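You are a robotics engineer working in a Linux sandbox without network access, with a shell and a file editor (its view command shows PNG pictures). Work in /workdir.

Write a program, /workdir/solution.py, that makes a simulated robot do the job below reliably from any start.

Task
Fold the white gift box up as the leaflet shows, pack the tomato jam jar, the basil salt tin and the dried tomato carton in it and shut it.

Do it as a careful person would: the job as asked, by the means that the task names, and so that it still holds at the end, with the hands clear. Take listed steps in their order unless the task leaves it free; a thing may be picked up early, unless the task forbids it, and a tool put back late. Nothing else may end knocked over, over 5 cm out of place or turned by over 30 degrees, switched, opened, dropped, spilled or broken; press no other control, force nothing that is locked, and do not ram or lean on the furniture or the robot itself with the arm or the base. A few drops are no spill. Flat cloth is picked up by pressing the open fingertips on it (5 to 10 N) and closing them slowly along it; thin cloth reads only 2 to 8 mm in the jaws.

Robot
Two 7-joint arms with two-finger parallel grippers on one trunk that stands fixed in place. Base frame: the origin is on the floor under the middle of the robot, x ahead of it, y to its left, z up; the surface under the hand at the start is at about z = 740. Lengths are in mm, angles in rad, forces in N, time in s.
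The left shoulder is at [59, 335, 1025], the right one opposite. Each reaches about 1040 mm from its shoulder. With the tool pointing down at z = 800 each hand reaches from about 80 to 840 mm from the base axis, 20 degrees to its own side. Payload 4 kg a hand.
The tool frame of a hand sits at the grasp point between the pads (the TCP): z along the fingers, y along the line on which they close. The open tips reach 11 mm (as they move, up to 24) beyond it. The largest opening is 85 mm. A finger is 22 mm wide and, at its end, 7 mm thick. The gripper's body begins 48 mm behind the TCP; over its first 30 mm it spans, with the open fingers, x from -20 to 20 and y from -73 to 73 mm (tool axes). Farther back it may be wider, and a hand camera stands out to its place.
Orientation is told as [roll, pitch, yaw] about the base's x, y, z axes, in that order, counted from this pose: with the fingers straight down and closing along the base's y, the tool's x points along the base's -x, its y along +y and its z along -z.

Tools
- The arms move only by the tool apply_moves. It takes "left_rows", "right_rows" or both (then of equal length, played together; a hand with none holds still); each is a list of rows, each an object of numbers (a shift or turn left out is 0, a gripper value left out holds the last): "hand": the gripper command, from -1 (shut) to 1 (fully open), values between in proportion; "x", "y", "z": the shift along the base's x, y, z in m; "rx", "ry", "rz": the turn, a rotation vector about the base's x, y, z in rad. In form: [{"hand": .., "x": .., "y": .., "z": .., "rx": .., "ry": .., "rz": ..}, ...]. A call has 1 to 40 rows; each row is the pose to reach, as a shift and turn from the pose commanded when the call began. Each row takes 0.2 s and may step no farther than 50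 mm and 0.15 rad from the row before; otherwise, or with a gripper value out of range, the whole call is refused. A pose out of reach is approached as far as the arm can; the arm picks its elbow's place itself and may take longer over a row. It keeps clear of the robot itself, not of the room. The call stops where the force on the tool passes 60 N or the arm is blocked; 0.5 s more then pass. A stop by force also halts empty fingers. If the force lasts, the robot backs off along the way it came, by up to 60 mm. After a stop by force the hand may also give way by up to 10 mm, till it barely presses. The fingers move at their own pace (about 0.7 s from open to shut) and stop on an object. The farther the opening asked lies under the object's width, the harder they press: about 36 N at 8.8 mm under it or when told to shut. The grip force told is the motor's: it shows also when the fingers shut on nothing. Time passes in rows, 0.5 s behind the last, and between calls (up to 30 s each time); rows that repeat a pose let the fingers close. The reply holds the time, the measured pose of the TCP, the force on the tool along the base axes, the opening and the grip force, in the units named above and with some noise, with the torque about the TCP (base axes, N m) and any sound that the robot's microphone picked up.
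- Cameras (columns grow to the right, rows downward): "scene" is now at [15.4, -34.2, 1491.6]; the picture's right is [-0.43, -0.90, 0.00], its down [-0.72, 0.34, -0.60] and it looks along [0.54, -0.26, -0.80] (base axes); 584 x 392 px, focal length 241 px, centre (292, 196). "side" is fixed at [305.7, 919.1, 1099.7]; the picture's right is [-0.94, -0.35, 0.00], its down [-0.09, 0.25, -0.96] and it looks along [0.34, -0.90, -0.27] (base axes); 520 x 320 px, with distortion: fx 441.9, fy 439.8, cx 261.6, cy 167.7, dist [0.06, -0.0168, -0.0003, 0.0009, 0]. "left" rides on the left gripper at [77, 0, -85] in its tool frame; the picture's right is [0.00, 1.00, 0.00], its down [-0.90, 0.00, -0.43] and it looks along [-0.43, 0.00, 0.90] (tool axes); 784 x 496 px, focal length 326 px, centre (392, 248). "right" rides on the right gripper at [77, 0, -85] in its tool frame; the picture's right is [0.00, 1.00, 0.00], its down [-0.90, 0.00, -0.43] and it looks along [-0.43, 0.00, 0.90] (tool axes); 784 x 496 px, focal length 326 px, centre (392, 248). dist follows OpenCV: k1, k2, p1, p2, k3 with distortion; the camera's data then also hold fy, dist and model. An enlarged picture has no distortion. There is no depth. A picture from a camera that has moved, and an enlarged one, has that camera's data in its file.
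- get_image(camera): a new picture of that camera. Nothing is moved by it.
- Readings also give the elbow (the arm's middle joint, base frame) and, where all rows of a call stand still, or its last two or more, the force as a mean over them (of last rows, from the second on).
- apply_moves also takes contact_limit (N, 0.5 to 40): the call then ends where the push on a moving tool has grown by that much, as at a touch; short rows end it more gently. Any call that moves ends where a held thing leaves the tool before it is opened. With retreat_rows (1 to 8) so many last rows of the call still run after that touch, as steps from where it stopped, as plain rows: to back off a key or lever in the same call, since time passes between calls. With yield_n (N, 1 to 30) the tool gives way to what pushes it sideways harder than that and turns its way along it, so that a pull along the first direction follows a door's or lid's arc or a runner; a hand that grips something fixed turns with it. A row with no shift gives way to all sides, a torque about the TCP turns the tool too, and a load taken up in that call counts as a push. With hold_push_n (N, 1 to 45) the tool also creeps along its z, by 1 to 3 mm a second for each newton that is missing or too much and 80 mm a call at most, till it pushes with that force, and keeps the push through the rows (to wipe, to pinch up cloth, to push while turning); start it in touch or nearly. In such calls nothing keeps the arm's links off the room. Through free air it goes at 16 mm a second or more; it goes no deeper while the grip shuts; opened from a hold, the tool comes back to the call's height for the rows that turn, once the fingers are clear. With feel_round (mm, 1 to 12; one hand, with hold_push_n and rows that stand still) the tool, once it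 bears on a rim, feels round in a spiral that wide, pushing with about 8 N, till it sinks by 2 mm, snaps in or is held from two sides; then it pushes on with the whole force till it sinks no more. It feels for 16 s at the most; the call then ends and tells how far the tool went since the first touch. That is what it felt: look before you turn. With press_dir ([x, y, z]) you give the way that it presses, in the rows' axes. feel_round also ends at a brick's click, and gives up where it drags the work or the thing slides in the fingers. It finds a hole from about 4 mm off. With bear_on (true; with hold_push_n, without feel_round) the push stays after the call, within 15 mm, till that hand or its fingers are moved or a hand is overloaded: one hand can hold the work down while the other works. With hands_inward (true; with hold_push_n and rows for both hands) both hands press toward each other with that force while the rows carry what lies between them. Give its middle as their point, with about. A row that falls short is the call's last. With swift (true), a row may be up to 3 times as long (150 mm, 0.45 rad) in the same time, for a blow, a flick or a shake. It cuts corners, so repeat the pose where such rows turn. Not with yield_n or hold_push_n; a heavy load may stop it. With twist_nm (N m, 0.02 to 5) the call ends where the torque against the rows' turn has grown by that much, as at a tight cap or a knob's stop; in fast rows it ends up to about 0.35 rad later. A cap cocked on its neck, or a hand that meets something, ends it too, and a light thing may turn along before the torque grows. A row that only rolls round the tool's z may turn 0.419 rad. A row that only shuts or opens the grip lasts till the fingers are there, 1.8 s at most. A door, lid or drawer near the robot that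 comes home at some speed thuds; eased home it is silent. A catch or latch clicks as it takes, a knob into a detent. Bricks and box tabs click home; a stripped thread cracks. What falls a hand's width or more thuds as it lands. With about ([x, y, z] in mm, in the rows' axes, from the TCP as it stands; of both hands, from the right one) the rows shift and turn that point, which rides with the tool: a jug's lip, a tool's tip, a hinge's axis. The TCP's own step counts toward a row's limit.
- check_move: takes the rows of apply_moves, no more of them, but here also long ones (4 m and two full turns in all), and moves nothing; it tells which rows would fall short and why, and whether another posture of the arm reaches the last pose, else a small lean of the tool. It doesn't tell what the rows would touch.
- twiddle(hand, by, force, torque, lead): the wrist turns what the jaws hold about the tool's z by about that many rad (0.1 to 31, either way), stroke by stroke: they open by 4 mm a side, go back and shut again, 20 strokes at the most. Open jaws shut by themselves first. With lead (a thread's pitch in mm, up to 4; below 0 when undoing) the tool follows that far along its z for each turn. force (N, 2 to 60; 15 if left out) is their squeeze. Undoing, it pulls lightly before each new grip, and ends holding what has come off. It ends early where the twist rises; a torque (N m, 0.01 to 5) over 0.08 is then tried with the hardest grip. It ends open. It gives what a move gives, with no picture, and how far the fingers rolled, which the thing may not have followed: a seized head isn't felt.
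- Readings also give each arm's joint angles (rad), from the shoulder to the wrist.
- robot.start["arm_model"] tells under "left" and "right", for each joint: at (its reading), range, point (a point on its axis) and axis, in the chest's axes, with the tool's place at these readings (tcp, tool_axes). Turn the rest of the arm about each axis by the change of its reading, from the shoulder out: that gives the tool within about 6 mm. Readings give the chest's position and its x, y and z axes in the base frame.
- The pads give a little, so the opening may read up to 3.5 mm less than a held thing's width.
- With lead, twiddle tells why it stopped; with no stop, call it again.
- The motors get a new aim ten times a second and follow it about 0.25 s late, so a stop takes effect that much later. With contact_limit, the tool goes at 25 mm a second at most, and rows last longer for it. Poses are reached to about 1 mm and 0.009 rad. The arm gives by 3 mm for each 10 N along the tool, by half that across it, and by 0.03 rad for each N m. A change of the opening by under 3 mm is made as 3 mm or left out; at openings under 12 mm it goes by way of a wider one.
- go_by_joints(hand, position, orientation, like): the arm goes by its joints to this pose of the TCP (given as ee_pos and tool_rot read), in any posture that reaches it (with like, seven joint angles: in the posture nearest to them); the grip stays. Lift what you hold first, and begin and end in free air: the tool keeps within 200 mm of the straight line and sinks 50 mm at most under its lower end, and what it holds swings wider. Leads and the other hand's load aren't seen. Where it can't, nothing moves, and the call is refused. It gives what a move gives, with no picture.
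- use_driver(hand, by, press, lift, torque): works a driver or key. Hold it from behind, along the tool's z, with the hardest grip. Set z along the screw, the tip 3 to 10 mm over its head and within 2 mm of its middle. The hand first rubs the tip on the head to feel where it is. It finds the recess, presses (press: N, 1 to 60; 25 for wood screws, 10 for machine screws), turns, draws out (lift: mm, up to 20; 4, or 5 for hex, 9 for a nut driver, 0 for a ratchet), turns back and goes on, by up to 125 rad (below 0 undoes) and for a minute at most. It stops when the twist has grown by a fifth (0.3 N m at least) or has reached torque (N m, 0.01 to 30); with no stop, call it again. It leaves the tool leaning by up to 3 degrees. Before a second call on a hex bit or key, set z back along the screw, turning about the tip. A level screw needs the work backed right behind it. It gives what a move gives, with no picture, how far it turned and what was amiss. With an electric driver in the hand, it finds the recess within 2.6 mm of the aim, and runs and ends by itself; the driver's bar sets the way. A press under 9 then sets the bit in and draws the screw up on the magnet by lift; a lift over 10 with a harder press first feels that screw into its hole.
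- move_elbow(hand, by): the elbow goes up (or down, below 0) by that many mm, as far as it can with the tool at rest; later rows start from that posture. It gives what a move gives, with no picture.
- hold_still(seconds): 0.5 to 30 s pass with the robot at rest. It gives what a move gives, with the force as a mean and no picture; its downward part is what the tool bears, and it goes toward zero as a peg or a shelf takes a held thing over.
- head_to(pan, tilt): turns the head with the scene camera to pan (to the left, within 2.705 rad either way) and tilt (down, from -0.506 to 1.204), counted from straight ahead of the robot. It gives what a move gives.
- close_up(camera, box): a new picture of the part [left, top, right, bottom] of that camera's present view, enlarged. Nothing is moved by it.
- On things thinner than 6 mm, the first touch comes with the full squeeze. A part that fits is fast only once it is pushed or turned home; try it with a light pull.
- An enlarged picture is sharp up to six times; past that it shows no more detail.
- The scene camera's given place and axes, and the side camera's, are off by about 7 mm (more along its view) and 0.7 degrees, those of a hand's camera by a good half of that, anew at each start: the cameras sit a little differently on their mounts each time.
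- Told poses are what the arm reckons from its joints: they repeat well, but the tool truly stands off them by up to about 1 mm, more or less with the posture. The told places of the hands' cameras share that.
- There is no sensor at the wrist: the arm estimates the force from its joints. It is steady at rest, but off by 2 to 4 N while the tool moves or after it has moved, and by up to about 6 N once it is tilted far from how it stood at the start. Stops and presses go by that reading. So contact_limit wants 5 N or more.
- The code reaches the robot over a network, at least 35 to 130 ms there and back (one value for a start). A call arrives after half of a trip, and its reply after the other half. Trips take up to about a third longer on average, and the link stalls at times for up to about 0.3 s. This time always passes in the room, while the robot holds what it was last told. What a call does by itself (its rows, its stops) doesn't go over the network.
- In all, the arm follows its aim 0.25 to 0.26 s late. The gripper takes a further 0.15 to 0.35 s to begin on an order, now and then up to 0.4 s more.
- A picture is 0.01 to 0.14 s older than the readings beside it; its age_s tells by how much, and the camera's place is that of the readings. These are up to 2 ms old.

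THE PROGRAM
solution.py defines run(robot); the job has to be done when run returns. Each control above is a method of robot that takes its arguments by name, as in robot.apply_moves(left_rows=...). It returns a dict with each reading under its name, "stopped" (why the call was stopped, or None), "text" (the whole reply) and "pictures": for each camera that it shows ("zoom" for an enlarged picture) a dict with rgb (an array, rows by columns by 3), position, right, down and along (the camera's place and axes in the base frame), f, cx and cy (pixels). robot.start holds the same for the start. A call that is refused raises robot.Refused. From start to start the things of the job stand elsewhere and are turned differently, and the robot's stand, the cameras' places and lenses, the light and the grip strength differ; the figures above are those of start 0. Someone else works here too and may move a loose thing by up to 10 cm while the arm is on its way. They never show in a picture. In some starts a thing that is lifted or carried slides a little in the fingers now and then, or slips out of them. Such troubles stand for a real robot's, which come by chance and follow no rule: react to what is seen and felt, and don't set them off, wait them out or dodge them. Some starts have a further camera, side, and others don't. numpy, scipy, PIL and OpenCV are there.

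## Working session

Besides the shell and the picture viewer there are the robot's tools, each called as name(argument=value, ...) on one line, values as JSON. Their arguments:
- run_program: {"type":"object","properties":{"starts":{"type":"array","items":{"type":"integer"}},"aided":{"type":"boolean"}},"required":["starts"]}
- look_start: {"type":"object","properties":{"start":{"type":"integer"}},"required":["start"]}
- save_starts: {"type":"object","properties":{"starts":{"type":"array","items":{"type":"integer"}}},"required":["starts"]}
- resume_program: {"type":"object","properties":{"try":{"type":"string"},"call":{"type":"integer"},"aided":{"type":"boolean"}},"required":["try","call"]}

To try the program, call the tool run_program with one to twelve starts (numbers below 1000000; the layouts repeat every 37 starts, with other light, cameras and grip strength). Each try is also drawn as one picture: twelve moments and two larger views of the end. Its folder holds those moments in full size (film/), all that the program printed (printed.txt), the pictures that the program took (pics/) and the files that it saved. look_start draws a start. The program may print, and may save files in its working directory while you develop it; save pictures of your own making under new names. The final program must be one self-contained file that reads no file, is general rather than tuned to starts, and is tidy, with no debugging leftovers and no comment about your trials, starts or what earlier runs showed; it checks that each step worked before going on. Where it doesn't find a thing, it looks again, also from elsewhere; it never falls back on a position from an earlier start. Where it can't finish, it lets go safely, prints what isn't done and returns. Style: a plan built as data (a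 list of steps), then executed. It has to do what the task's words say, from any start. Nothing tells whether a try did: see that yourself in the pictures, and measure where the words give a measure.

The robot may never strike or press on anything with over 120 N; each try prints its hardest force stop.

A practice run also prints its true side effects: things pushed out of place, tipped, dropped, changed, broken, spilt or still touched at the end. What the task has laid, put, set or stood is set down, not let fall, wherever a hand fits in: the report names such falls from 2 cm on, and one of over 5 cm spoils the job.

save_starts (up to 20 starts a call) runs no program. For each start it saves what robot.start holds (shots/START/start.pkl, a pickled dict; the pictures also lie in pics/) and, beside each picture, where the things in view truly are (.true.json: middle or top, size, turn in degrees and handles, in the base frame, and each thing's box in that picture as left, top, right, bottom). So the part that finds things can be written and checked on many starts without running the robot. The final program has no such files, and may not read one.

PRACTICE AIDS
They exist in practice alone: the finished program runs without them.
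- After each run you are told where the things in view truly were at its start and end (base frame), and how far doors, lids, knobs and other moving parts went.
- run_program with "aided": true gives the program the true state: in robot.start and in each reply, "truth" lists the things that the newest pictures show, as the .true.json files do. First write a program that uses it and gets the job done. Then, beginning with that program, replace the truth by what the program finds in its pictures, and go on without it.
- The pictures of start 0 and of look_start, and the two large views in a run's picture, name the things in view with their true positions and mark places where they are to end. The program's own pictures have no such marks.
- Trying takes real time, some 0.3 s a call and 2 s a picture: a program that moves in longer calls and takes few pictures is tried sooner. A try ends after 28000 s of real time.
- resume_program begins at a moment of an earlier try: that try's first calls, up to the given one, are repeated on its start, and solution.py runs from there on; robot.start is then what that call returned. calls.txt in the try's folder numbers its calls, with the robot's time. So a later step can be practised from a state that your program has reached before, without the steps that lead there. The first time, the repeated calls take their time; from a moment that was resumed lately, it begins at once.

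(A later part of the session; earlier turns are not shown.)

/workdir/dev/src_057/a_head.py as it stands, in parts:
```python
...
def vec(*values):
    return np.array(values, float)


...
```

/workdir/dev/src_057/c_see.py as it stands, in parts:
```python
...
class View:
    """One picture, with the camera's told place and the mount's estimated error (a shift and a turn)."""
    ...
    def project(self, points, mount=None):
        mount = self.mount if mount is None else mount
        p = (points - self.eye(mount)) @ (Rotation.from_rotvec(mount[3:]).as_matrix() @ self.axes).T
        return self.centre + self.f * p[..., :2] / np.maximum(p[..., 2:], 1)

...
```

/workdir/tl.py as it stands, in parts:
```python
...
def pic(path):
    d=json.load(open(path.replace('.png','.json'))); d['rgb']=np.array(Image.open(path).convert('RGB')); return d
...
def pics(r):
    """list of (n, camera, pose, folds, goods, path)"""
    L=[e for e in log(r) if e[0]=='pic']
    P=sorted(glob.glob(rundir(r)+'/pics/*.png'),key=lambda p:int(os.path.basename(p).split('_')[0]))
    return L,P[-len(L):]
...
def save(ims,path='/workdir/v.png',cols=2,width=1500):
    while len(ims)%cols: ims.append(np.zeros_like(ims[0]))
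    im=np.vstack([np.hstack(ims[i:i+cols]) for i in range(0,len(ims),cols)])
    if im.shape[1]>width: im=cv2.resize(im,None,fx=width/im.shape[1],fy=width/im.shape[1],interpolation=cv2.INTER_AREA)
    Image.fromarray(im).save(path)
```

run_program(starts=[25,7,39,42,45,49,51,57], aided=true)

```text
start 25: the program ran to its end; ended at 164 s after 95 calls; force stops 0; side effects: gift dried broken; picture: runs/059_start25/film.png
truly, at the start (base frame, mm): white gift box middle [531.0, -4.0, 741.0], turned 126.0 degrees; tomato jam jar middle [759.0, -112.0, 759.0], turned 126.0 degrees; white gift box inside top [530.0, -5.0, 743.0], turned 126.0 degrees; basil salt tin middle [942.0, -69.0, 753.0], turned -76.0 degrees; dried tomato carton middle [847.0, -115.0, 753.0], turned 128.0 degrees; white gift box right front ear middle [554.0, 149.0, 741.0], turned to -0.0 degrees (shut 90.0, open 0.0); white gift box right side middle [467.0, 86.0, 741.0], turned to 0.0 degrees (shut 90.0, open 0.0); white gift box front wall middle [617.0, 58.0, 741.0], turned to -0.0 degrees (shut 90.0, open 0.0); white gift box wall top middle [639.0, 74.0, 741.0], turned to -0.0 degrees (shut 90.0, open 0.0); white gift box inner wall middle [661.0, 90.0, 741.0], turned to 0.0 degrees (shut 90.0, open 0.0); white gift box right back ear middle [381.0, 25.0, 741.0], turned to 0.0 degrees (shut 90.0, open 0.0); white gift box left lid wing middle [419.0, -207.0, 741.0], turned to 0.0 degrees (shut 90.0, open 0.0); white gift box left back ear middle [510.0, -155.0, 741.0], turned to 0.0 degrees (shut 90.0, open 0.0); white gift box lid middle [363.0, -124.0, 741.0], turned to 0.0 degrees (shut 90.0, open 0.0); white gift box back wall middle [445.0, -65.0, 741.0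], turned to -0.0 degrees (shut 90.0, open 0.0); white gift box lid flap middle [285.0, -180.0, 741.0], turned to 0.0 degrees (shut 90.0, open 0.0)
truly, at the end (base frame, mm): white gift box middle [531.0, -4.0, 741.0], turned 126.0 degrees; tomato jam jar middle [761.0, -116.0, 759.0], turned 126.0 degrees; white gift box inside top [530.0, -5.0, 743.0], turned 126.0 degrees; basil salt tin middle [943.0, -72.0, 753.0], turned -82.0 degrees; dried tomato carton middle [851.0, -116.0, 753.0], turned 129.0 degrees; white gift box left front ear middle [683.0, -31.0, 741.0], turned to -0.0 degrees (shut 90.0, open 0.0); white gift box left side middle [596.0, -93.0, 741.0], turned to 0.0 degrees (shut 90.0, open 0.0); white gift box inner wall middle [661.0, 90.0, 741.0], turned to 0.0 degrees (shut 90.0, open 0.0); white gift box wall top middle [639.0, 74.0, 741.0], turned to -0.0 degrees (shut 90.0, open 0.0); white gift box front wall middle [617.0, 58.0, 741.0], turned to -0.0 degrees (shut 90.0, open 0.0); white gift box left back ear middle [510.0, -155.0, 741.0], turned to 0.0 degrees (shut 90.0, open 0.0); white gift box right front ear middle [554.0, 149.0, 741.0], turned to -0.0 degrees (shut 90.0, open 0.0); white gift box right side middle [467.0, 86.0, 741.0], turned to 0.0 degrees (shut 90.0, open 0.0); box leaflet middle [913.0, 263.0, 873.0], turned -82.0 degrees; white gift box back wall middle [445.0, -65.0, 741.0], turned to -0.0 degrees (shut 90.0, open 0.0); washer middle [615.0, 644.0, 772.0], turned -90.0 degrees
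truly, parts that move: white gift box right front ear turns from 90 (shut) to 0 (open) degrees: -0 at the start, -0 to -0 on the way, -0 at the end; white gift box right side turns from 90 (shut) to 0 (open) degrees: 0 at the start, 0 to 0 on the way, 0 at the end; white gift box front wall turns from 90 (shut) to 0 (open) degrees: -0 at the start, -0 to -0 on the way, -0 at the end; white gift box wall top turns from 90 (shut) to 0 (open) degrees: -0 at the start, -0 to -0 on the way, -0 at the end; white gift box inner wall turns from 90 (shut) to 0 (open) degrees: 0 at the start, 0 to 0 on the way, 0 at the end; white gift box right back ear turns from 90 (shut) to 0 (open) degrees: 0 at the start, 0 to 0 on the way, 0 at the end; white gift box left lid wing turns from 90 (shut) to 0 (open) degrees: 0 at the start, 0 to 0 on the way, 0 at the end; white gift box left back ear turns from 90 (shut) to 0 (open) degrees: 0 at the start, 0 to 0 on the way, 0 at the end

lt tin 51 39 [-2.0, -4.0, 76.0] 50.5/18.3 [17, 6, -16] 50.0/16.9 [17, 6, -16] 
am jar 43 15 [-0.0, -6.0, -126.0] 42.9/10.5 [7, 6, -20] 42.9/10.0 [7, 6, -20] 
carton 70 21 [-1.0, -5.0, 1.0] 69.1/1.1 [10, 9, -16] 69.1/1.0 [9, 9, -16] 0:69.9/0.1 0.5:69.9/0.0 1:69.7/1.2 1.5:68.9/1.2 2:68.3/1.1 2.5:68.0/2.0 3:68.0/2.7 3.5:67.5/2.9   ! 95 exp:1348 stopped in row 5 (right hand): the held thing left the tool; the commanded pose is now the measured one
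BROKE 4 65.9/0.0
The box is folded, packed and shut.

start 7: the program ran to its end; ended at 161 s after 92 calls; force stops 0; side effects: none; picture: runs/059_start7/film.png
truly, at the start (base frame, mm): white gift box middle [620.0, 88.0, 741.0], turned -2.0 degrees; tomato jam jar middle [600.0, -136.0, 759.0], turned -37.0 degrees; white gift box inside top [620.0, 90.0, 743.0], turned -2.0 degrees; basil salt tin middle [678.0, -221.0, 753.0], turned 57.0 degrees; dried tomato carton middle [577.0, -222.0, 753.0], turned -161.0 degrees; white gift box left back ear middle [514.0, 198.0, 741.0], turned to 0.0 degrees (shut 90.0, open 0.0); white gift box left lid wing middle [528.0, 302.0, 741.0], turned to 0.0 degrees (shut 90.0, open 0.0); white gift box left side middle [509.0, 93.0, 741.0], turned to 0.0 degrees (shut 90.0, open 0.0); white gift box back wall middle [624.0, 194.0, 741.0], turned to -0.0 degrees (shut 90.0, open 0.0); white gift box lid middle [628.0, 295.0, 741.0], turned to 0.0 degrees (shut 90.0, open 0.0); white gift box left front ear middle [504.0, -14.0, 741.0], turned to -0.0 degrees (shut 90.0, open 0.0); white gift box lid flap middle [633.0, 390.0, 741.0], turned to 0.0 degrees (shut 90.0, open 0.0); white gift box right back ear middle [734.0, 189.0, 741.0], turned to 0.0 degrees (shut 90.0, open 0.0); white gift box right lid wing middle [729.0, 293.0, 741.0], turned to 0.0 degrees (shut 90.0, open 0.0); white gift box front wall middle [615.0, -17.0, 741.0], turned to -0.0 degrees (shut 90.0, open 0.0); white gift box right side middle [730.0, 84.0, 741.0], turned to 0.0 degrees (shut 90.0, open 0.0)
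truly, at the end (base frame, mm): white gift box middle [620.0, 88.0, 741.0], turned -2.0 degrees; tomato jam jar middle [599.0, -135.0, 759.0], turned -37.0 degrees; white gift box inside top [620.0, 90.0, 743.0], turned -2.0 degrees; basil salt tin middle [678.0, -219.0, 753.0], turned 57.0 degrees; dried tomato carton middle [577.0, -221.0, 753.0], turned -162.0 degrees; white gift box inner wall middle [613.0, -72.0, 741.0], turned to 0.0 degrees (shut 90.0, open 0.0); white gift box wall top middle [614.0, -45.0, 741.0], turned to -0.0 degrees (shut 90.0, open 0.0); white gift box front wall middle [615.0, -17.0, 741.0], turned to -0.0 degrees (shut 90.0, open 0.0); white gift box left front ear middle [504.0, -14.0, 741.0], turned to -0.0 degrees (shut 90.0, open 0.0); white gift box right front ear middle [725.0, -24.0, 741.0], turned to -0.0 degrees (shut 90.0, open 0.0); white gift box left lid wing middle [528.0, 302.0, 741.0], turned to 0.0 degrees (shut 90.0, open 0.0); white gift box left back ear middle [514.0, 198.0, 741.0], turned to 0.0 degrees (shut 90.0, open 0.0); white gift box lid flap middle [633.0, 390.0, 741.0], turned to 0.0 degrees (shut 90.0, open 0.0); white gift box lid middle [628.0, 295.0, 741.0], turned to 0.0 degrees (shut 90.0, open 0.0); white gift box left side middle [509.0, 93.0, 741.0], turned to 0.0 degrees (shut 90.0, open 0.0); white gift box right side middle [730.0, 84.0, 741.0], turned to 0.0 degrees (shut 90.0, open 0.0)
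truly, parts that move: white gift box left back ear turns from 90 (shut) to 0 (open) degrees: 0 at the start, 0 to 0 on the way, 0 at the end; white gift box left lid wing turns from 90 (shut) to 0 (open) degrees: 0 at the start, 0 to 0 on the way, 0 at the end; white gift box left side turns from 90 (shut) to 0 (open) degrees: 0 at the start, 0 to 0 on the way, 0 at the end; white gift box back wall turns from 90 (shut) to 0 (open) degrees: -0 at the start, -0 to -0 on the way, -0 at the end; white gift box lid turns from 90 (shut) to 0 (open) degrees: 0 at the start, 0 to 0 on the way, 0 at the end; white gift box left front ear turns from 90 (shut) to 0 (open) degrees: -0 at the start, -0 to -0 on the way, -0 at the end; white gift box lid flap turns from 90 (shut) to 0 (open) degrees: 0 at the start, 0 to 0 on the way, 0 at the end; white gift box right back ear turns from 90 (shut) to 0 (open) degrees: 0 at the start, 0 to 0 on the way, 0 at the end

lt tin 51 15 [-0.0, 2.0, -57.0] 50.3/17.8 [5, 2, -16] 50.3/16.8 [5, 2, -16] 
am jar 43 15 [0.0, 1.0, 37.0] 42.0/6.4 [4, 3, -18] 42.0/5.8 [4, 3, -19] 
carton 42 15 [1.0, 2.0, 179.0] 41.7/2.2 [4, 2, -16] 41.7/1.8 [4, 2, -15] 0:42.3/0.1 0.5:41.7/0.8 1:41.7/1.5 1.5:41.1/2.4 2:40.8/3.2 2.5:40.8/3.3 3:40.8/3.1 3.5:40.0/5.4 4:40.0/6.5 5:39.6/7.1 6:39.3/9.4 8:38.1/14.2 The box is folded, packed and shut.

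start 39: the program ran to its end; ended at 167 s after 93 calls; force stops 0; side effects: none; picture: runs/059_start39/film.png
truly, at the start (base frame, mm): white gift box middle [667.0, 118.0, 741.0], turned -7.0 degrees; tomato jam jar middle [701.0, -174.0, 759.0], turned -21.0 degrees; white gift box inside top [667.0, 120.0, 743.0], turned -7.0 degrees; basil salt tin middle [469.0, -187.0, 753.0], turned 25.0 degrees; dried tomato carton middle [564.0, -135.0, 753.0], turned -12.0 degrees; white gift box left back ear middle [569.0, 236.0, 741.0], turned to 0.0 degrees (shut 90.0, open 0.0); white gift box left side middle [557.0, 132.0, 741.0], turned to 0.0 degrees (shut 90.0, open 0.0); white gift box left lid wing middle [592.0, 338.0, 741.0], turned to 0.0 degrees (shut 90.0, open 0.0); white gift box back wall middle [679.0, 223.0, 741.0], turned to -0.0 degrees (shut 90.0, open 0.0); white gift box inner wall middle [647.0, -41.0, 741.0], turned to 0.0 degrees (shut 90.0, open 0.0); white gift box lid middle [691.0, 323.0, 741.0], turned to 0.0 degrees (shut 90.0, open 0.0); white gift box left front ear middle [544.0, 25.0, 741.0], turned to -0.0 degrees (shut 90.0, open 0.0); white gift box wall top middle [651.0, -14.0, 741.0], turned to -0.0 degrees (shut 90.0, open 0.0); white gift box front wall middle [654.0, 13.0, 741.0], turned to -0.0 degrees (shut 90.0, open 0.0); white gift box lid flap middle [703.0, 418.0, 741.0], turned to 0.0 degrees (shut 90.0, open 0.0); white gift box right back ear middle [789.0, 210.0, 741.0], turned to 0.0 degrees (shut 90.0, open 0.0)
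truly, at the end (base frame, mm): white gift box middle [667.0, 118.0, 741.0], turned -7.0 degrees; tomato jam jar middle [702.0, -176.0, 759.0], turned -22.0 degrees; white gift box inside top [667.0, 120.0, 743.0], turned -7.0 degrees; basil salt tin middle [469.0, -188.0, 753.0], turned 25.0 degrees; dried tomato carton middle [564.0, -137.0, 753.0], turned -12.0 degrees; white gift box inner wall middle [647.0, -41.0, 741.0], turned to 0.0 degrees (shut 90.0, open 0.0); white gift box wall top middle [651.0, -14.0, 741.0], turned to -0.0 degrees (shut 90.0, open 0.0); white gift box left front ear middle [544.0, 25.0, 741.0], turned to -0.0 degrees (shut 90.0, open 0.0); white gift box front wall middle [654.0, 13.0, 741.0], turned to -0.0 degrees (shut 90.0, open 0.0); white gift box right front ear middle [763.0, -2.0, 741.0], turned to -0.0 degrees (shut 90.0, open 0.0); white gift box left side middle [557.0, 132.0, 741.0], turned to 0.0 degrees (shut 90.0, open 0.0); white gift box left lid wing middle [592.0, 338.0, 741.0], turned to 0.0 degrees (shut 90.0, open 0.0); white gift box left back ear middle [569.0, 236.0, 741.0], turned to 0.0 degrees (shut 90.0, open 0.0); white gift box right side middle [776.0, 105.0, 741.0], turned to 0.0 degrees (shut 90.0, open 0.0); white gift box lid middle [691.0, 323.0, 741.0], turned to 0.0 degrees (shut 90.0, open 0.0); white gift box lid flap middle [703.0, 418.0, 741.0], turned to 0.0 degrees (shut 90.0, open 0.0)
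truly, parts that move: white gift box left back ear turns from 90 (shut) to 0 (open) degrees: 0 at the start, 0 to 0 on the way, 0 at the end; white gift box left side turns from 90 (shut) to 0 (open) degrees: 0 at the start, 0 to 0 on the way, 0 at the end; white gift box left lid wing turns from 90 (shut) to 0 (open) degrees: 0 at the start, 0 to 0 on the way, 0 at the end; white gift box back wall turns from 90 (shut) to 0 (open) degrees: -0 at the start, -0 to -0 on the way, -0 at the end; white gift box inner wall turns from 90 (shut) to 0 (open) degrees: 0 at the start, 0 to 0 on the way, 0 at the end; white gift box lid turns from 90 (shut) to 0 (open) degrees: 0 at the start, 0 to 0 on the way, 0 at the end; white gift box left front ear turns from 90 (shut) to 0 (open) degrees: -0 at the start, -0 to -0 on the way, -0 at the end; white gift box wall top turns from 90 (shut) to 0 (open) degrees: -0 at the start, -0 to -0 on the way, -0 at the end

lt tin 51 15 [3.0, 1.0, -25.0] 50.0/2.1 [1, 2, -16] 50.0/1.8 [2, 2, -16] 
am jar 43 15 [3.0, -1.0, 21.0] 41.9/5.1 [2, 2, -18] 41.9/6.2 [2, 2, -18] 
carton 42 15 [2.0, -3.0, 180.0] 41.6/1.1 [3, 0, -16] 41.6/1.0 [2, 0, -16] 0:42.5/0.1 0.5:41.9/0.9 1:41.6/1.3 1.5:41.2/1.1 2:41.2/1.8 2.5:40.9/2.8 3:40.9/3.1 3.5:40.3/3.9 4:40.3/3.5 5:40.0/5.3 6:39.6/7.5 8:39.2/11.5 The box is folded, packed and shut.

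start 42: the program ran to its end; ended at 140 s after 81 calls; force stops 0; side effects: gift dried is still touched; picture: runs/059_start42/film.png
truly, at the start (base frame, mm): white gift box middle [590.0, 85.0, 741.0], turned 25.0 degrees; tomato jam jar middle [505.0, -100.0, 759.0], turned -86.0 degrees; white gift box inside top [589.0, 86.0, 743.0], turned 25.0 degrees; basil salt tin middle [596.0, -158.0, 753.0], turned 126.0 degrees; dried tomato carton middle [727.0, -184.0, 753.0], turned 127.0 degrees; white gift box back wall middle [545.0, 181.0, 741.0], turned to -0.0 degrees (shut 90.0, open 0.0); white gift box left back ear middle [445.0, 133.0, 741.0], turned to 0.0 degrees (shut 90.0, open 0.0); white gift box lid middle [502.0, 272.0, 741.0], turned to 0.0 degrees (shut 90.0, open 0.0); white gift box left lid wing middle [410.0, 232.0, 741.0], turned to 0.0 degrees (shut 90.0, open 0.0); white gift box right back ear middle [645.0, 227.0, 741.0], turned to 0.0 degrees (shut 90.0, open 0.0); white gift box left side middle [489.0, 38.0, 741.0], turned to 0.0 degrees (shut 90.0, open 0.0); white gift box right lid wing middle [592.0, 317.0, 741.0], turned to 0.0 degrees (shut 90.0, open 0.0); white gift box lid flap middle [462.0, 359.0, 741.0], turned to 0.0 degrees (shut 90.0, open 0.0); white gift box right side middle [690.0, 132.0, 741.0], turned to 0.0 degrees (shut 90.0, open 0.0); white gift box left front ear middle [535.0, -59.0, 741.0], turned to -0.0 degrees (shut 90.0, open 0.0); white gift box front wall middle [635.0, -11.0, 741.0], turned to -0.0 degrees (shut 90.0, open 0.0)
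truly, at the end (base frame, mm): white gift box middle [590.0, 85.0, 741.0], turned 25.0 degrees; tomato jam jar middle [503.0, -98.0, 759.0], turned -85.0 degrees; white gift box inside top [589.0, 86.0, 743.0], turned 25.0 degrees; basil salt tin middle [593.0, -154.0, 753.0], turned 126.0 degrees; dried tomato carton middle [730.0, -182.0, 753.0], turned 129.0 degrees; white gift box inner wall middle [658.0, -60.0, 741.0], turned to 0.0 degrees (shut 90.0, open 0.0); white gift box wall top middle [646.0, -36.0, 741.0], turned to -0.0 degrees (shut 90.0, open 0.0); white gift box front wall middle [635.0, -11.0, 741.0], turned to -0.0 degrees (shut 90.0, open 0.0); white gift box right front ear middle [735.0, 34.0, 741.0], turned to -0.0 degrees (shut 90.0, open 0.0); white gift box left front ear middle [535.0, -59.0, 741.0], turned to -0.0 degrees (shut 90.0, open 0.0); white gift box lid flap middle [462.0, 359.0, 741.0], turned to 0.0 degrees (shut 90.0, open 0.0); white gift box lid middle [502.0, 272.0, 741.0], turned to 0.0 degrees (shut 90.0, open 0.0); white gift box left lid wing middle [410.0, 232.0, 741.0], turned to 0.0 degrees (shut 90.0, open 0.0); white gift box right lid wing middle [592.0, 317.0, 741.0], turned to 0.0 degrees (shut 90.0, open 0.0); white gift box right side middle [690.0, 132.0, 741.0], turned to 0.0 degrees (shut 90.0, open 0.0); white gift box left side middle [489.0, 38.0, 741.0], turned to 0.0 degrees (shut 90.0, open 0.0)
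truly, parts that move: white gift box back wall turns from 90 (shut) to 0 (open) degrees: -0 at the start, -0 to -0 on the way, -0 at the end; white gift box left back ear turns from 90 (shut) to 0 (open) degrees: 0 at the start, 0 to 0 on the way, 0 at the end; white gift box lid turns from 90 (shut) to 0 (open) degrees: 0 at the start, 0 to 0 on the way, 0 at the end; white gift box left lid wing turns from 90 (shut) to 0 (open) degrees: 0 at the start, 0 to 0 on the way, 0 at the end; white gift box right back ear turns from 90 (shut) to 0 (open) degrees: 0 at the start, 0 to 0 on the way, 0 at the end; white gift box left side turns from 90 (shut) to 0 (open) degrees: 0 at the start, 0 to 0 on the way, 0 at the end; white gift box right lid wing turns from 90 (shut) to 0 (open) degrees: 0 at the start, 0 to 0 on the way, 0 at the end; white gift box lid flap turns from 90 (shut) to 0 (open) degrees: 0 at the start, 0 to 0 on the way, 0 at the end

lt tin 51 15 [-5.0, 3.0, -126.0] 50.4/16.9 [6, 4, -17] 50.4/17.5 [6, 4, -16] 
am jar 43 15 [-4.0, 1.0, 86.0] 42.9/4.5 [6, 5, -19] 42.9/5.1 [5, 5, -20] 
carton 42 15 [1.0, 3.0, 2.0] 41.6/1.3 [5, -6, -17] 41.6/1.5 [5, -5, -18] 0:42.4/0.0 0.5:42.1/1.2 1:41.6/1.1 1.5:41.1/0.9 2:41.1/1.9   ! 81 exp:1348 stopped in row 5 (right hand): the held thing left the tool; the commanded pose is now the measured one
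BROKE 2.5 39.3/4.6
The box is folded, packed and shut.

start 45: the program ran to its end; ended at 141 s after 79 calls; force stops 0; side effects: gift dried is still touched; picture: runs/059_start45/film.png
truly, at the start (base frame, mm): white gift box middle [534.0, 115.0, 741.0], turned 60.0 degrees; tomato jam jar middle [619.0, -278.0, 759.0], turned -62.0 degrees; white gift box inside top [532.0, 116.0, 743.0], turned 60.0 degrees; basil salt tin middle [629.0, -188.0, 753.0], turned 142.0 degrees; dried tomato carton middle [480.0, -150.0, 753.0], turned -36.0 degrees; white gift box right back ear middle [499.0, 264.0, 741.0], turned to 0.0 degrees (shut 90.0, open 0.0); white gift box back wall middle [442.0, 169.0, 741.0], turned to -0.0 degrees (shut 90.0, open 0.0); white gift box right side middle [590.0, 211.0, 741.0], turned to 0.0 degrees (shut 90.0, open 0.0); white gift box right lid wing middle [404.0, 307.0, 741.0], turned to 0.0 degrees (shut 90.0, open 0.0); white gift box lid middle [356.0, 219.0, 741.0], turned to 0.0 degrees (shut 90.0, open 0.0); white gift box left back ear middle [387.0, 73.0, 741.0], turned to 0.0 degrees (shut 90.0, open 0.0); white gift box right front ear middle [682.0, 157.0, 741.0], turned to -0.0 degrees (shut 90.0, open 0.0); white gift box left side middle [478.0, 20.0, 741.0], turned to 0.0 degrees (shut 90.0, open 0.0); white gift box front wall middle [625.0, 62.0, 741.0], turned to -0.0 degrees (shut 90.0, open 0.0); white gift box left lid wing middle [302.0, 134.0, 741.0], turned to 0.0 degrees (shut 90.0, open 0.0); white gift box wall top middle [649.0, 48.0, 741.0], turned to -0.0 degrees (shut 90.0, open 0.0)
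truly, at the end (base frame, mm): white gift box middle [534.0, 115.0, 741.0], turned 60.0 degrees; tomato jam jar middle [619.0, -277.0, 759.0], turned -62.0 degrees; white gift box inside top [532.0, 116.0, 743.0], turned 60.0 degrees; basil salt tin middle [628.0, -186.0, 753.0], turned 142.0 degrees; dried tomato carton middle [480.0, -150.0, 753.0], turned -36.0 degrees; white gift box left front ear middle [571.0, -34.0, 741.0], turned to -0.0 degrees (shut 90.0, open 0.0); white gift box left side middle [478.0, 20.0, 741.0], turned to 0.0 degrees (shut 90.0, open 0.0); white gift box left back ear middle [387.0, 73.0, 741.0], turned to 0.0 degrees (shut 90.0, open 0.0); white gift box front wall middle [625.0, 62.0, 741.0], turned to -0.0 degrees (shut 90.0, open 0.0); white gift box wall top middle [649.0, 48.0, 741.0], turned to -0.0 degrees (shut 90.0, open 0.0); white gift box right lid wing middle [404.0, 307.0, 741.0], turned to 0.0 degrees (shut 90.0, open 0.0); white gift box inner wall middle [672.0, 35.0, 741.0], turned to 0.0 degrees (shut 90.0, open 0.0); white gift box right back ear middle [499.0, 264.0, 741.0], turned to 0.0 degrees (shut 90.0, open 0.0); white gift box lid middle [356.0, 219.0, 741.0], turned to 0.0 degrees (shut 90.0, open 0.0); white gift box back wall middle [442.0, 169.0, 741.0], turned to -0.0 degrees (shut 90.0, open 0.0); white gift box lid flap middle [273.0, 268.0, 741.0], turned to 0.0 degrees (shut 90.0, open 0.0)
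truly, parts that move: white gift box right back ear turns from 90 (shut) to 0 (open) degrees: 0 at the start, 0 to 0 on the way, 0 at the end; white gift box back wall turns from 90 (shut) to 0 (open) degrees: -0 at the start, -0 to -0 on the way, -0 at the end; white gift box right side turns from 90 (shut) to 0 (open) degrees: 0 at the start, 0 to 0 on the way, 0 at the end; white gift box right lid wing turns from 90 (shut) to 0 (open) degrees: 0 at the start, 0 to 0 on the way, 0 at the end; white gift box lid turns from 90 (shut) to 0 (open) degrees: 0 at the start, 0 to 0 on the way, 0 at the end; white gift box left back ear turns from 90 (shut) to 0 (open) degrees: 0 at the start, 0 to 0 on the way, 0 at the end; white gift box right front ear turns from 90 (shut) to 0 (open) degrees: -0 at the start, -0 to -0 on the way, -0 at the end; white gift box left side turns from 90 (shut) to 0 (open) degrees: 0 at the start, 0 to 0 on the way, 0 at the end

lt tin 51 15 [-2.0, 2.0, -142.0] 50.4/18.0 [6, 3, -17] 50.4/18.4 [6, 3, -17] 
am jar 43 15 [-2.0, 1.0, 62.0] 42.8/7.2 [6, 3, -18] 42.8/7.3 [7, 3, -18] 
carton 42 15 [0.0, -0.0, 180.0] 41.6/1.3 [5, -4, -17] 41.6/1.2 [5, -2, -17] 0:42.5/0.0 0.5:41.9/1.2 1:41.6/1.8 1.5:41.2/1.7 2:41.2/1.7   ! 79 exp:1348 stopped in row 5 (right hand): the held thing left the tool; the commanded pose is now the measured one
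BROKE 2.5 41.6/0.1
The box is folded, packed and shut.

start 49: the program ran to its end; ended at 161 s after 93 calls; force stops 0; side effects: none; picture: runs/059_start49/film.png
truly, at the start (base frame, mm): white gift box middle [604.0, 82.0, 741.0], turned -32.0 degrees; tomato jam jar middle [503.0, -193.0, 759.0], turned -153.0 degrees; white gift box inside top [605.0, 83.0, 743.0], turned -32.0 degrees; basil salt tin middle [747.0, -98.0, 753.0], turned -23.0 degrees; dried tomato carton middle [637.0, -209.0, 753.0], turned -169.0 degrees; white gift box left side middle [511.0, 141.0, 741.0], turned to 0.0 degrees (shut 90.0, open 0.0); white gift box left back ear middle [567.0, 230.0, 741.0], turned to 0.0 degrees (shut 90.0, open 0.0); white gift box left front ear middle [453.0, 50.0, 741.0], turned to -0.0 degrees (shut 90.0, open 0.0); white gift box back wall middle [661.0, 171.0, 741.0], turned to -0.0 degrees (shut 90.0, open 0.0); white gift box front wall middle [548.0, -8.0, 741.0], turned to -0.0 degrees (shut 90.0, open 0.0); white gift box wall top middle [533.0, -31.0, 741.0], turned to -0.0 degrees (shut 90.0, open 0.0); white gift box inner wall middle [519.0, -54.0, 741.0], turned to 0.0 degrees (shut 90.0, open 0.0); white gift box left lid wing middle [631.0, 313.0, 741.0], turned to 0.0 degrees (shut 90.0, open 0.0); white gift box right side middle [698.0, 23.0, 741.0], turned to 0.0 degrees (shut 90.0, open 0.0); white gift box lid middle [714.0, 256.0, 741.0], turned to 0.0 degrees (shut 90.0, open 0.0); white gift box right back ear middle [754.0, 112.0, 741.0], turned to 0.0 degrees (shut 90.0, open 0.0)
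truly, at the end (base frame, mm): white gift box middle [604.0, 82.0, 741.0], turned -32.0 degrees; tomato jam jar middle [505.0, -196.0, 759.0], turned -154.0 degrees; white gift box inside top [605.0, 83.0, 743.0], turned -32.0 degrees; basil salt tin middle [749.0, -100.0, 753.0], turned -22.0 degrees; dried tomato carton middle [638.0, -212.0, 753.0], turned -168.0 degrees; white gift box right front ear middle [640.0, -68.0, 741.0], turned to -0.0 degrees (shut 90.0, open 0.0); white gift box inner wall middle [519.0, -54.0, 741.0], turned to 0.0 degrees (shut 90.0, open 0.0); white gift box wall top middle [533.0, -31.0, 741.0], turned to -0.0 degrees (shut 90.0, open 0.0); white gift box front wall middle [548.0, -8.0, 741.0], turned to -0.0 degrees (shut 90.0, open 0.0); white gift box right side middle [698.0, 23.0, 741.0], turned to 0.0 degrees (shut 90.0, open 0.0); white gift box left back ear middle [567.0, 230.0, 741.0], turned to 0.0 degrees (shut 90.0, open 0.0); white gift box left lid wing middle [631.0, 313.0, 741.0], turned to 0.0 degrees (shut 90.0, open 0.0); white gift box left front ear middle [453.0, 50.0, 741.0], turned to -0.0 degrees (shut 90.0, open 0.0); white gift box left side middle [511.0, 141.0, 741.0], turned to 0.0 degrees (shut 90.0, open 0.0); white gift box right back ear middle [754.0, 112.0, 741.0], turned to 0.0 degrees (shut 90.0, open 0.0); white gift box back wall middle [661.0, 171.0, 741.0], turned to -0.0 degrees (shut 90.0, open 0.0)
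truly, parts that move: white gift box left side turns from 90 (shut) to 0 (open) degrees: 0 at the start, 0 to 0 on the way, 0 at the end; white gift box left back ear turns from 90 (shut) to 0 (open) degrees: 0 at the start, 0 to 0 on the way, 0 at the end; white gift box left front ear turns from 90 (shut) to 0 (open) degrees: -0 at the start, -0 to -0 on the way, -0 at the end; white gift box back wall turns from 90 (shut) to 0 (open) degrees: -0 at the start, -0 to -0 on the way, -0 at the end; white gift box front wall turns from 90 (shut) to 0 (open) degrees: -0 at the start, -0 to -0 on the way, -0 at the end; white gift box wall top turns from 90 (shut) to 0 (open) degrees: -0 at the start, -0 to -0 on the way, -0 at the end; white gift box inner wall turns from 90 (shut) to 0 (open) degrees: 0 at the start, 0 to 0 on the way, 0 at the end; white gift box left lid wing turns from 90 (shut) to 0 (open) degrees: 0 at the start, 0 to 0 on the way, 0 at the end

lt tin 51 15 [1.0, -3.0, 23.0] 50.2/21.2 [5, 4, -16] 50.2/20.7 [5, 4, -17] 
am jar 43 15 [2.0, -4.0, 153.0] 41.9/6.5 [5, 4, -20] 41.9/6.1 [6, 4, -19] 
carton 42 15 [1.0, -3.0, 181.0] 41.2/1.7 [6, 2, -16] 41.2/1.3 [5, 1, -16] 0:41.9/0.0 0.5:41.9/0.1 1:41.6/0.7 1.5:41.2/2.1 2:40.9/1.9 2.5:40.9/3.4 3:39.9/6.1 3.5:39.9/4.1 4:39.9/5.5 5:38.9/7.1 6:38.3/8.2 8:37.0/11.3 The box is folded, packed and shut.

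start 51: the program ran to its end; ended at 139 s after 81 calls; force stops 0; side effects: gift dried is still touched; picture: runs/059_start51/film.png
truly, at the start (base frame, mm): white gift box middle [479.0, 29.0, 741.0], turned 6.0 degrees; tomato jam jar middle [734.0, -291.0, 759.0], turned 102.0 degrees; white gift box inside top [478.0, 30.0, 743.0], turned 6.0 degrees; basil salt tin middle [699.0, -193.0, 753.0], turned -33.0 degrees; dried tomato carton middle [560.0, -248.0, 753.0], turned 10.0 degrees; white gift box right back ear middle [578.0, 144.0, 741.0], turned to 0.0 degrees (shut 90.0, open 0.0); white gift box back wall middle [468.0, 134.0, 741.0], turned to -0.0 degrees (shut 90.0, open 0.0); white gift box right side middle [589.0, 40.0, 741.0], turned to 0.0 degrees (shut 90.0, open 0.0); white gift box right lid wing middle [558.0, 247.0, 741.0], turned to 0.0 degrees (shut 90.0, open 0.0); white gift box lid middle [459.0, 234.0, 741.0], turned to 0.0 degrees (shut 90.0, open 0.0); white gift box left back ear middle [358.0, 123.0, 741.0], turned to 0.0 degrees (shut 90.0, open 0.0); white gift box left lid wing middle [358.0, 227.0, 741.0], turned to 0.0 degrees (shut 90.0, open 0.0); white gift box left side middle [368.0, 18.0, 741.0], turned to 0.0 degrees (shut 90.0, open 0.0); white gift box inner wall middle [494.0, -131.0, 741.0], turned to 0.0 degrees (shut 90.0, open 0.0); white gift box lid flap middle [449.0, 330.0, 741.0], turned to 0.0 degrees (shut 90.0, open 0.0); white gift box front wall middle [489.0, -77.0, 741.0], turned to -0.0 degrees (shut 90.0, open 0.0)
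truly, at the end (base frame, mm): white gift box middle [479.0, 29.0, 741.0], turned 6.0 degrees; tomato jam jar middle [734.0, -294.0, 759.0], turned 104.0 degrees; white gift box inside top [478.0, 30.0, 743.0], turned 6.0 degrees; basil salt tin middle [699.0, -194.0, 753.0], turned -33.0 degrees; dried tomato carton middle [560.0, -251.0, 753.0], turned 9.0 degrees; white gift box inner wall middle [494.0, -131.0, 741.0], turned to 0.0 degrees (shut 90.0, open 0.0); white gift box wall top middle [491.0, -104.0, 741.0], turned to -0.0 degrees (shut 90.0, open 0.0); white gift box front wall middle [489.0, -77.0, 741.0], turned to -0.0 degrees (shut 90.0, open 0.0); white gift box right front ear middle [599.0, -67.0, 741.0], turned to -0.0 degrees (shut 90.0, open 0.0); white gift box left front ear middle [379.0, -89.0, 741.0], turned to -0.0 degrees (shut 90.0, open 0.0); white gift box lid flap middle [449.0, 330.0, 741.0], turned to 0.0 degrees (shut 90.0, open 0.0); white gift box lid middle [459.0, 234.0, 741.0], turned to 0.0 degrees (shut 90.0, open 0.0); white gift box right side middle [589.0, 40.0, 741.0], turned to 0.0 degrees (shut 90.0, open 0.0); white gift box right lid wing middle [558.0, 247.0, 741.0], turned to 0.0 degrees (shut 90.0, open 0.0); white gift box left lid wing middle [358.0, 227.0, 741.0], turned to 0.0 degrees (shut 90.0, open 0.0); white gift box left side middle [368.0, 18.0, 741.0], turned to 0.0 degrees (shut 90.0, open 0.0)
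truly, parts that move: white gift box right back ear turns from 90 (shut) to 0 (open) degrees: 0 at the start, 0 to 0 on the way, 0 at the end; white gift box back wall turns from 90 (shut) to 0 (open) degrees: -0 at the start, -0 to -0 on the way, -0 at the end; white gift box right side turns from 90 (shut) to 0 (open) degrees: 0 at the start, 0 to 0 on the way, 0 at the end; white gift box right lid wing turns from 90 (shut) to 0 (open) degrees: 0 at the start, 0 to 0 on the way, 0 at the end; white gift box lid turns from 90 (shut) to 0 (open) degrees: 0 at the start, 0 to 0 on the way, 0 at the end; white gift box left back ear turns from 90 (shut) to 0 (open) degrees: 0 at the start, 0 to 0 on the way, 0 at the end; white gift box left lid wing turns from 90 (shut) to 0 (open) degrees: 0 at the start, 0 to 0 on the way, 0 at the end; white gift box left side turns from 90 (shut) to 0 (open) degrees: 0 at the start, 0 to 0 on the way, 0 at the end

lt tin 51 15 [-1.0, -1.0, 33.0] 50.4/17.7 [6, 4, -16] 50.4/17.8 [6, 3, -16] 
am jar 43 15 [-0.0, -2.0, -102.0] 42.0/9.8 [6, 1, -18] 42.0/9.5 [6, 1, -18] 
carton 42 15 [-1.0, -2.0, -1.0] 42.0/0.6 [7, 1, -16] 42.0/0.9 [6, 1, -16] 0:42.0/0.4 0.5:42.0/0.2 1:41.6/1.4 1.5:41.2/2.1 2:40.9/2.6 2.5:40.9/2.8   ! 81 exp:1348 stopped in row 5 (right hand): the held thing left the tool; the commanded pose is now the measured one
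BROKE 3 41.6/11.3
The box is folded, packed and shut.

start 57: the program ran to its end; ended at 95 s after 59 calls; force stops 0; side effects: none; picture: runs/059_start57/film.png
truly, at the start (base frame, mm): white gift box middle [660.0, 128.0, 741.0], turned 62.0 degrees; tomato jam jar middle [530.0, -51.0, 759.0], turned -7.0 degrees; white gift box inside top [659.0, 129.0, 743.0], turned 62.0 degrees; basil salt tin middle [632.0, -79.0, 753.0], turned -153.0 degrees; dried tomato carton middle [690.0, -184.0, 753.0], turned 37.0 degrees; white gift box lid middle [477.0, 223.0, 741.0], turned to 0.0 degrees (shut 90.0, open 0.0); white gift box back wall middle [566.0, 177.0, 741.0], turned to -0.0 degrees (shut 90.0, open 0.0); white gift box left lid wing middle [428.0, 136.0, 741.0], turned to 0.0 degrees (shut 90.0, open 0.0); white gift box right lid wing middle [521.0, 314.0, 741.0], turned to 0.0 degrees (shut 90.0, open 0.0); white gift box lid flap middle [392.0, 268.0, 741.0], turned to 0.0 degrees (shut 90.0, open 0.0); white gift box left back ear middle [516.0, 79.0, 741.0], turned to 0.0 degrees (shut 90.0, open 0.0); white gift box right back ear middle [618.0, 274.0, 741.0], turned to 0.0 degrees (shut 90.0, open 0.0); white gift box left side middle [609.0, 30.0, 741.0], turned to 0.0 degrees (shut 90.0, open 0.0); white gift box right side middle [711.0, 226.0, 741.0], turned to 0.0 degrees (shut 90.0, open 0.0); white gift box front wall middle [754.0, 79.0, 741.0], turned to -0.0 degrees (shut 90.0, open 0.0); white gift box left front ear middle [704.0, -20.0, 741.0], turned to -0.0 degrees (shut 90.0, open 0.0)
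truly, at the end (base frame, mm): white gift box middle [660.0, 128.0, 741.0], turned 62.0 degrees; tomato jam jar middle [527.0, -29.0, 759.0], turned 18.0 degrees; white gift box inside top [659.0, 129.0, 743.0], turned 62.0 degrees; basil salt tin middle [631.0, -79.0, 753.0], turned -153.0 degrees; dried tomato carton middle [690.0, -184.0, 753.0], turned 37.0 degrees; white gift box right back ear middle [618.0, 274.0, 741.0], turned to 0.0 degrees (shut 90.0, open 0.0); white gift box left side middle [609.0, 30.0, 741.0], turned to 0.0 degrees (shut 90.0, open 0.0); white gift box back wall middle [566.0, 177.0, 741.0], turned to -0.0 degrees (shut 90.0, open 0.0); white gift box left back ear middle [516.0, 79.0, 741.0], turned to 0.0 degrees (shut 90.0, open 0.0); white gift box right lid wing middle [521.0, 314.0, 741.0], turned to 0.0 degrees (shut 90.0, open 0.0); white gift box right side middle [711.0, 226.0, 741.0], turned to 0.0 degrees (shut 90.0, open 0.0); white gift box lid middle [477.0, 223.0, 741.0], turned to 0.0 degrees (shut 90.0, open 0.0); white gift box left front ear middle [704.0, -20.0, 741.0], turned to -0.0 degrees (shut 90.0, open 0.0); white gift box front wall middle [754.0, 79.0, 741.0], turned to -0.0 degrees (shut 90.0, open 0.0); white gift box wall top middle [778.0, 66.0, 741.0], turned to -0.0 degrees (shut 90.0, open 0.0); white gift box left lid wing middle [428.0, 136.0, 741.0], turned to 0.0 degrees (shut 90.0, open 0.0)
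truly, parts that move: white gift box lid turns from 90 (shut) to 0 (open) degrees: 0 at the start, 0 to 0 on the way, 0 at the end; white gift box back wall turns from 90 (shut) to 0 (open) degrees: -0 at the start, -0 to -0 on the way, -0 at the end; white gift box left lid wing turns from 90 (shut) to 0 (open) degrees: 0 at the start, 0 to 0 on the way, 0 at the end; white gift box right lid wing turns from 90 (shut) to 0 (open) degrees: 0 at the start, 0 to 0 on the way, 0 at the end; white gift box lid flap turns from 90 (shut) to 0 (open) degrees: 0 at the start, 0 to 0 on the way, 0 at the end; white gift box left back ear turns from 90 (shut) to 0 (open) degrees: 0 at the start, 0 to 0 on the way, 0 at the end; white gift box right back ear turns from 90 (shut) to 0 (open) degrees: 0 at the start, 0 to 0 on the way, 0 at the end; white gift box left side turns from 90 (shut) to 0 (open) degrees: 0 at the start, 0 to 0 on the way, 0 at the end

lt tin 51 15 [-2.0, -1.0, 153.0] 50.4/21.2 [6, 6, -16] 50.4/21.0 [6, 5, -16] 
am jar 43 15 [-1.0, -2.0, 7.0] 41.9/6.4 [6, 7, -18]   ! 46 exp:1341 stopped in row 4 (right hand): the held thing left the tool; the commanded pose is now the measured one
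stopped in row 4 (right hand): the held thing left the tool; the commanded pose is now the measured one 40.0/0.0 [18, -2, -74] (544.0, -60.0, 759.0, -7.0, 0)   ! 48 exp:1353 stopped in row 3 (right hand): the held thing left the tool; the commanded pose is now the measured one
exp: stopped in row 3 (right hand): the held thing left the tool; the commanded pose is now the measured one
Not done: exp
```

```bash
cd /workdir; python3 - <<'E'
from tl import *
ims=[]
for r in ((57,25),(57,13)):
    L,P=pics(r)
    sel=[(l,p) for l,p in zip(L,P) if l[2]=='right' and l[1] in ((319,341,363,385) if r[1]==25 else (278,302,326,350))]
    print([(l[1],l[4+1].get('dried tomato carton')) for l,p in sel])
    for l,p in sel[:3]:
        d=pic(p); v=View('right',d,np.zeros(6)); g=l[5]['dried tomato carton']
        c=v.project(vec(*g[:3]))
        ims.append(cv2.resize(cv2.getRectSubPix(d['rgb'],(200,160),tuple(c)),None,fx=2.5,fy=2.5,interpolation=cv2.INTER_CUBIC))
save(ims,cols=3)
E
cat runs/059_start51/moves.txt | tail -4 | cut -c1-330;  cat runs/059_start57/moves.txt | tail -5 | cut -c1-330
```

```text
[(319, (847.0, -115.0, 753.0, 128.0, 0)), (341, (848.0, -115.0, 753.0, 129.0, 0)), (363, (847.0, -115.0, 753.0, 129.0, 0)), (385, (848.0, -115.0, 753.0, 129.0, 0))]
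[(278, (782.0, -169.0, 753.0, 60.0, 0)), (302, (783.0, -170.0, 753.0, 59.0, 0)), (326, (785.0, -171.0, 753.0, 60.0, 0)), (350, (787.0, -173.0, 753.0, 60.0, 0))]
78 t=132.7 exp:1351 L[-1.3,320.5,236.3] e0.5 f[0,1,-1] R[55.7,-288.2,5.7] e1.0 f[1,1,-2] o48.8/0 elb-297 box479,29,6,0
79 t=135.2 exp:1348 L[-1.3,320.5,236.3] e0.5 f[0,1,0] R[55.8,-288.2,5.8] e0.9 f[1,1,-2] o40.9/3 elb-297 box479,29,6,0
80 t=136.5 exp:1351 L[-1.3,320.5,236.3] e0.5 f[-1,1,-1] R[55.8,-288.2,5.9] e0.9 f[1,1,-2] o49.6/0 elb-297 box479,29,6,0
81 t=138.9 exp:1348 L[-1.3,320.5,236.3] e0.0 f[0,1,0] R[55.4,-288.2,4.9] e0.0 f[2,1,-2] o41.6/11 elb-297 box479,29,6,0 stopped in row 5 (right hand): the held thing left the tool; the commanded pose is now the measured one
48 t=81.3 exp:1353 L[92.4,286.9,237.2] e0.0 f[0,1,2] R[-221.6,31.2,74.7] e0.0 f[0,-1,2] o52.8/0 elb-257 box660,128,62,0 stopped in row 3 (right hand): the held thing left the tool; the commanded pose is now the measured one
49 t=83.2 back_off:605 L[92.4,287.0,237.2] e0.1 f[0,1,2] o12.0/0 R[-221.5,31.2,74.7] e0.1 f[0,-1,2] o52.8/0 elb-258 box660,128,62,0
50 t=85.2 back_off:606 L[92.4,287.0,237.2] e0.0 f[1,2,2] o12.0/0 R[-234.5,34.5,123.1] e0.8 f[-1,-1,2] o52.8/0 elb-275 box660,128,62,0
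57 t=94.8 views_of_box:644 L[66.5,100.8,149.8] e0.3 f[0,-1,2] R[-75.5,26.9,149.8] e0.2 f[0,0,2] elb-135 box660,128,62,0
  look 659,130,62.6  err -1.1,1.7,0.6 ag452/469
```

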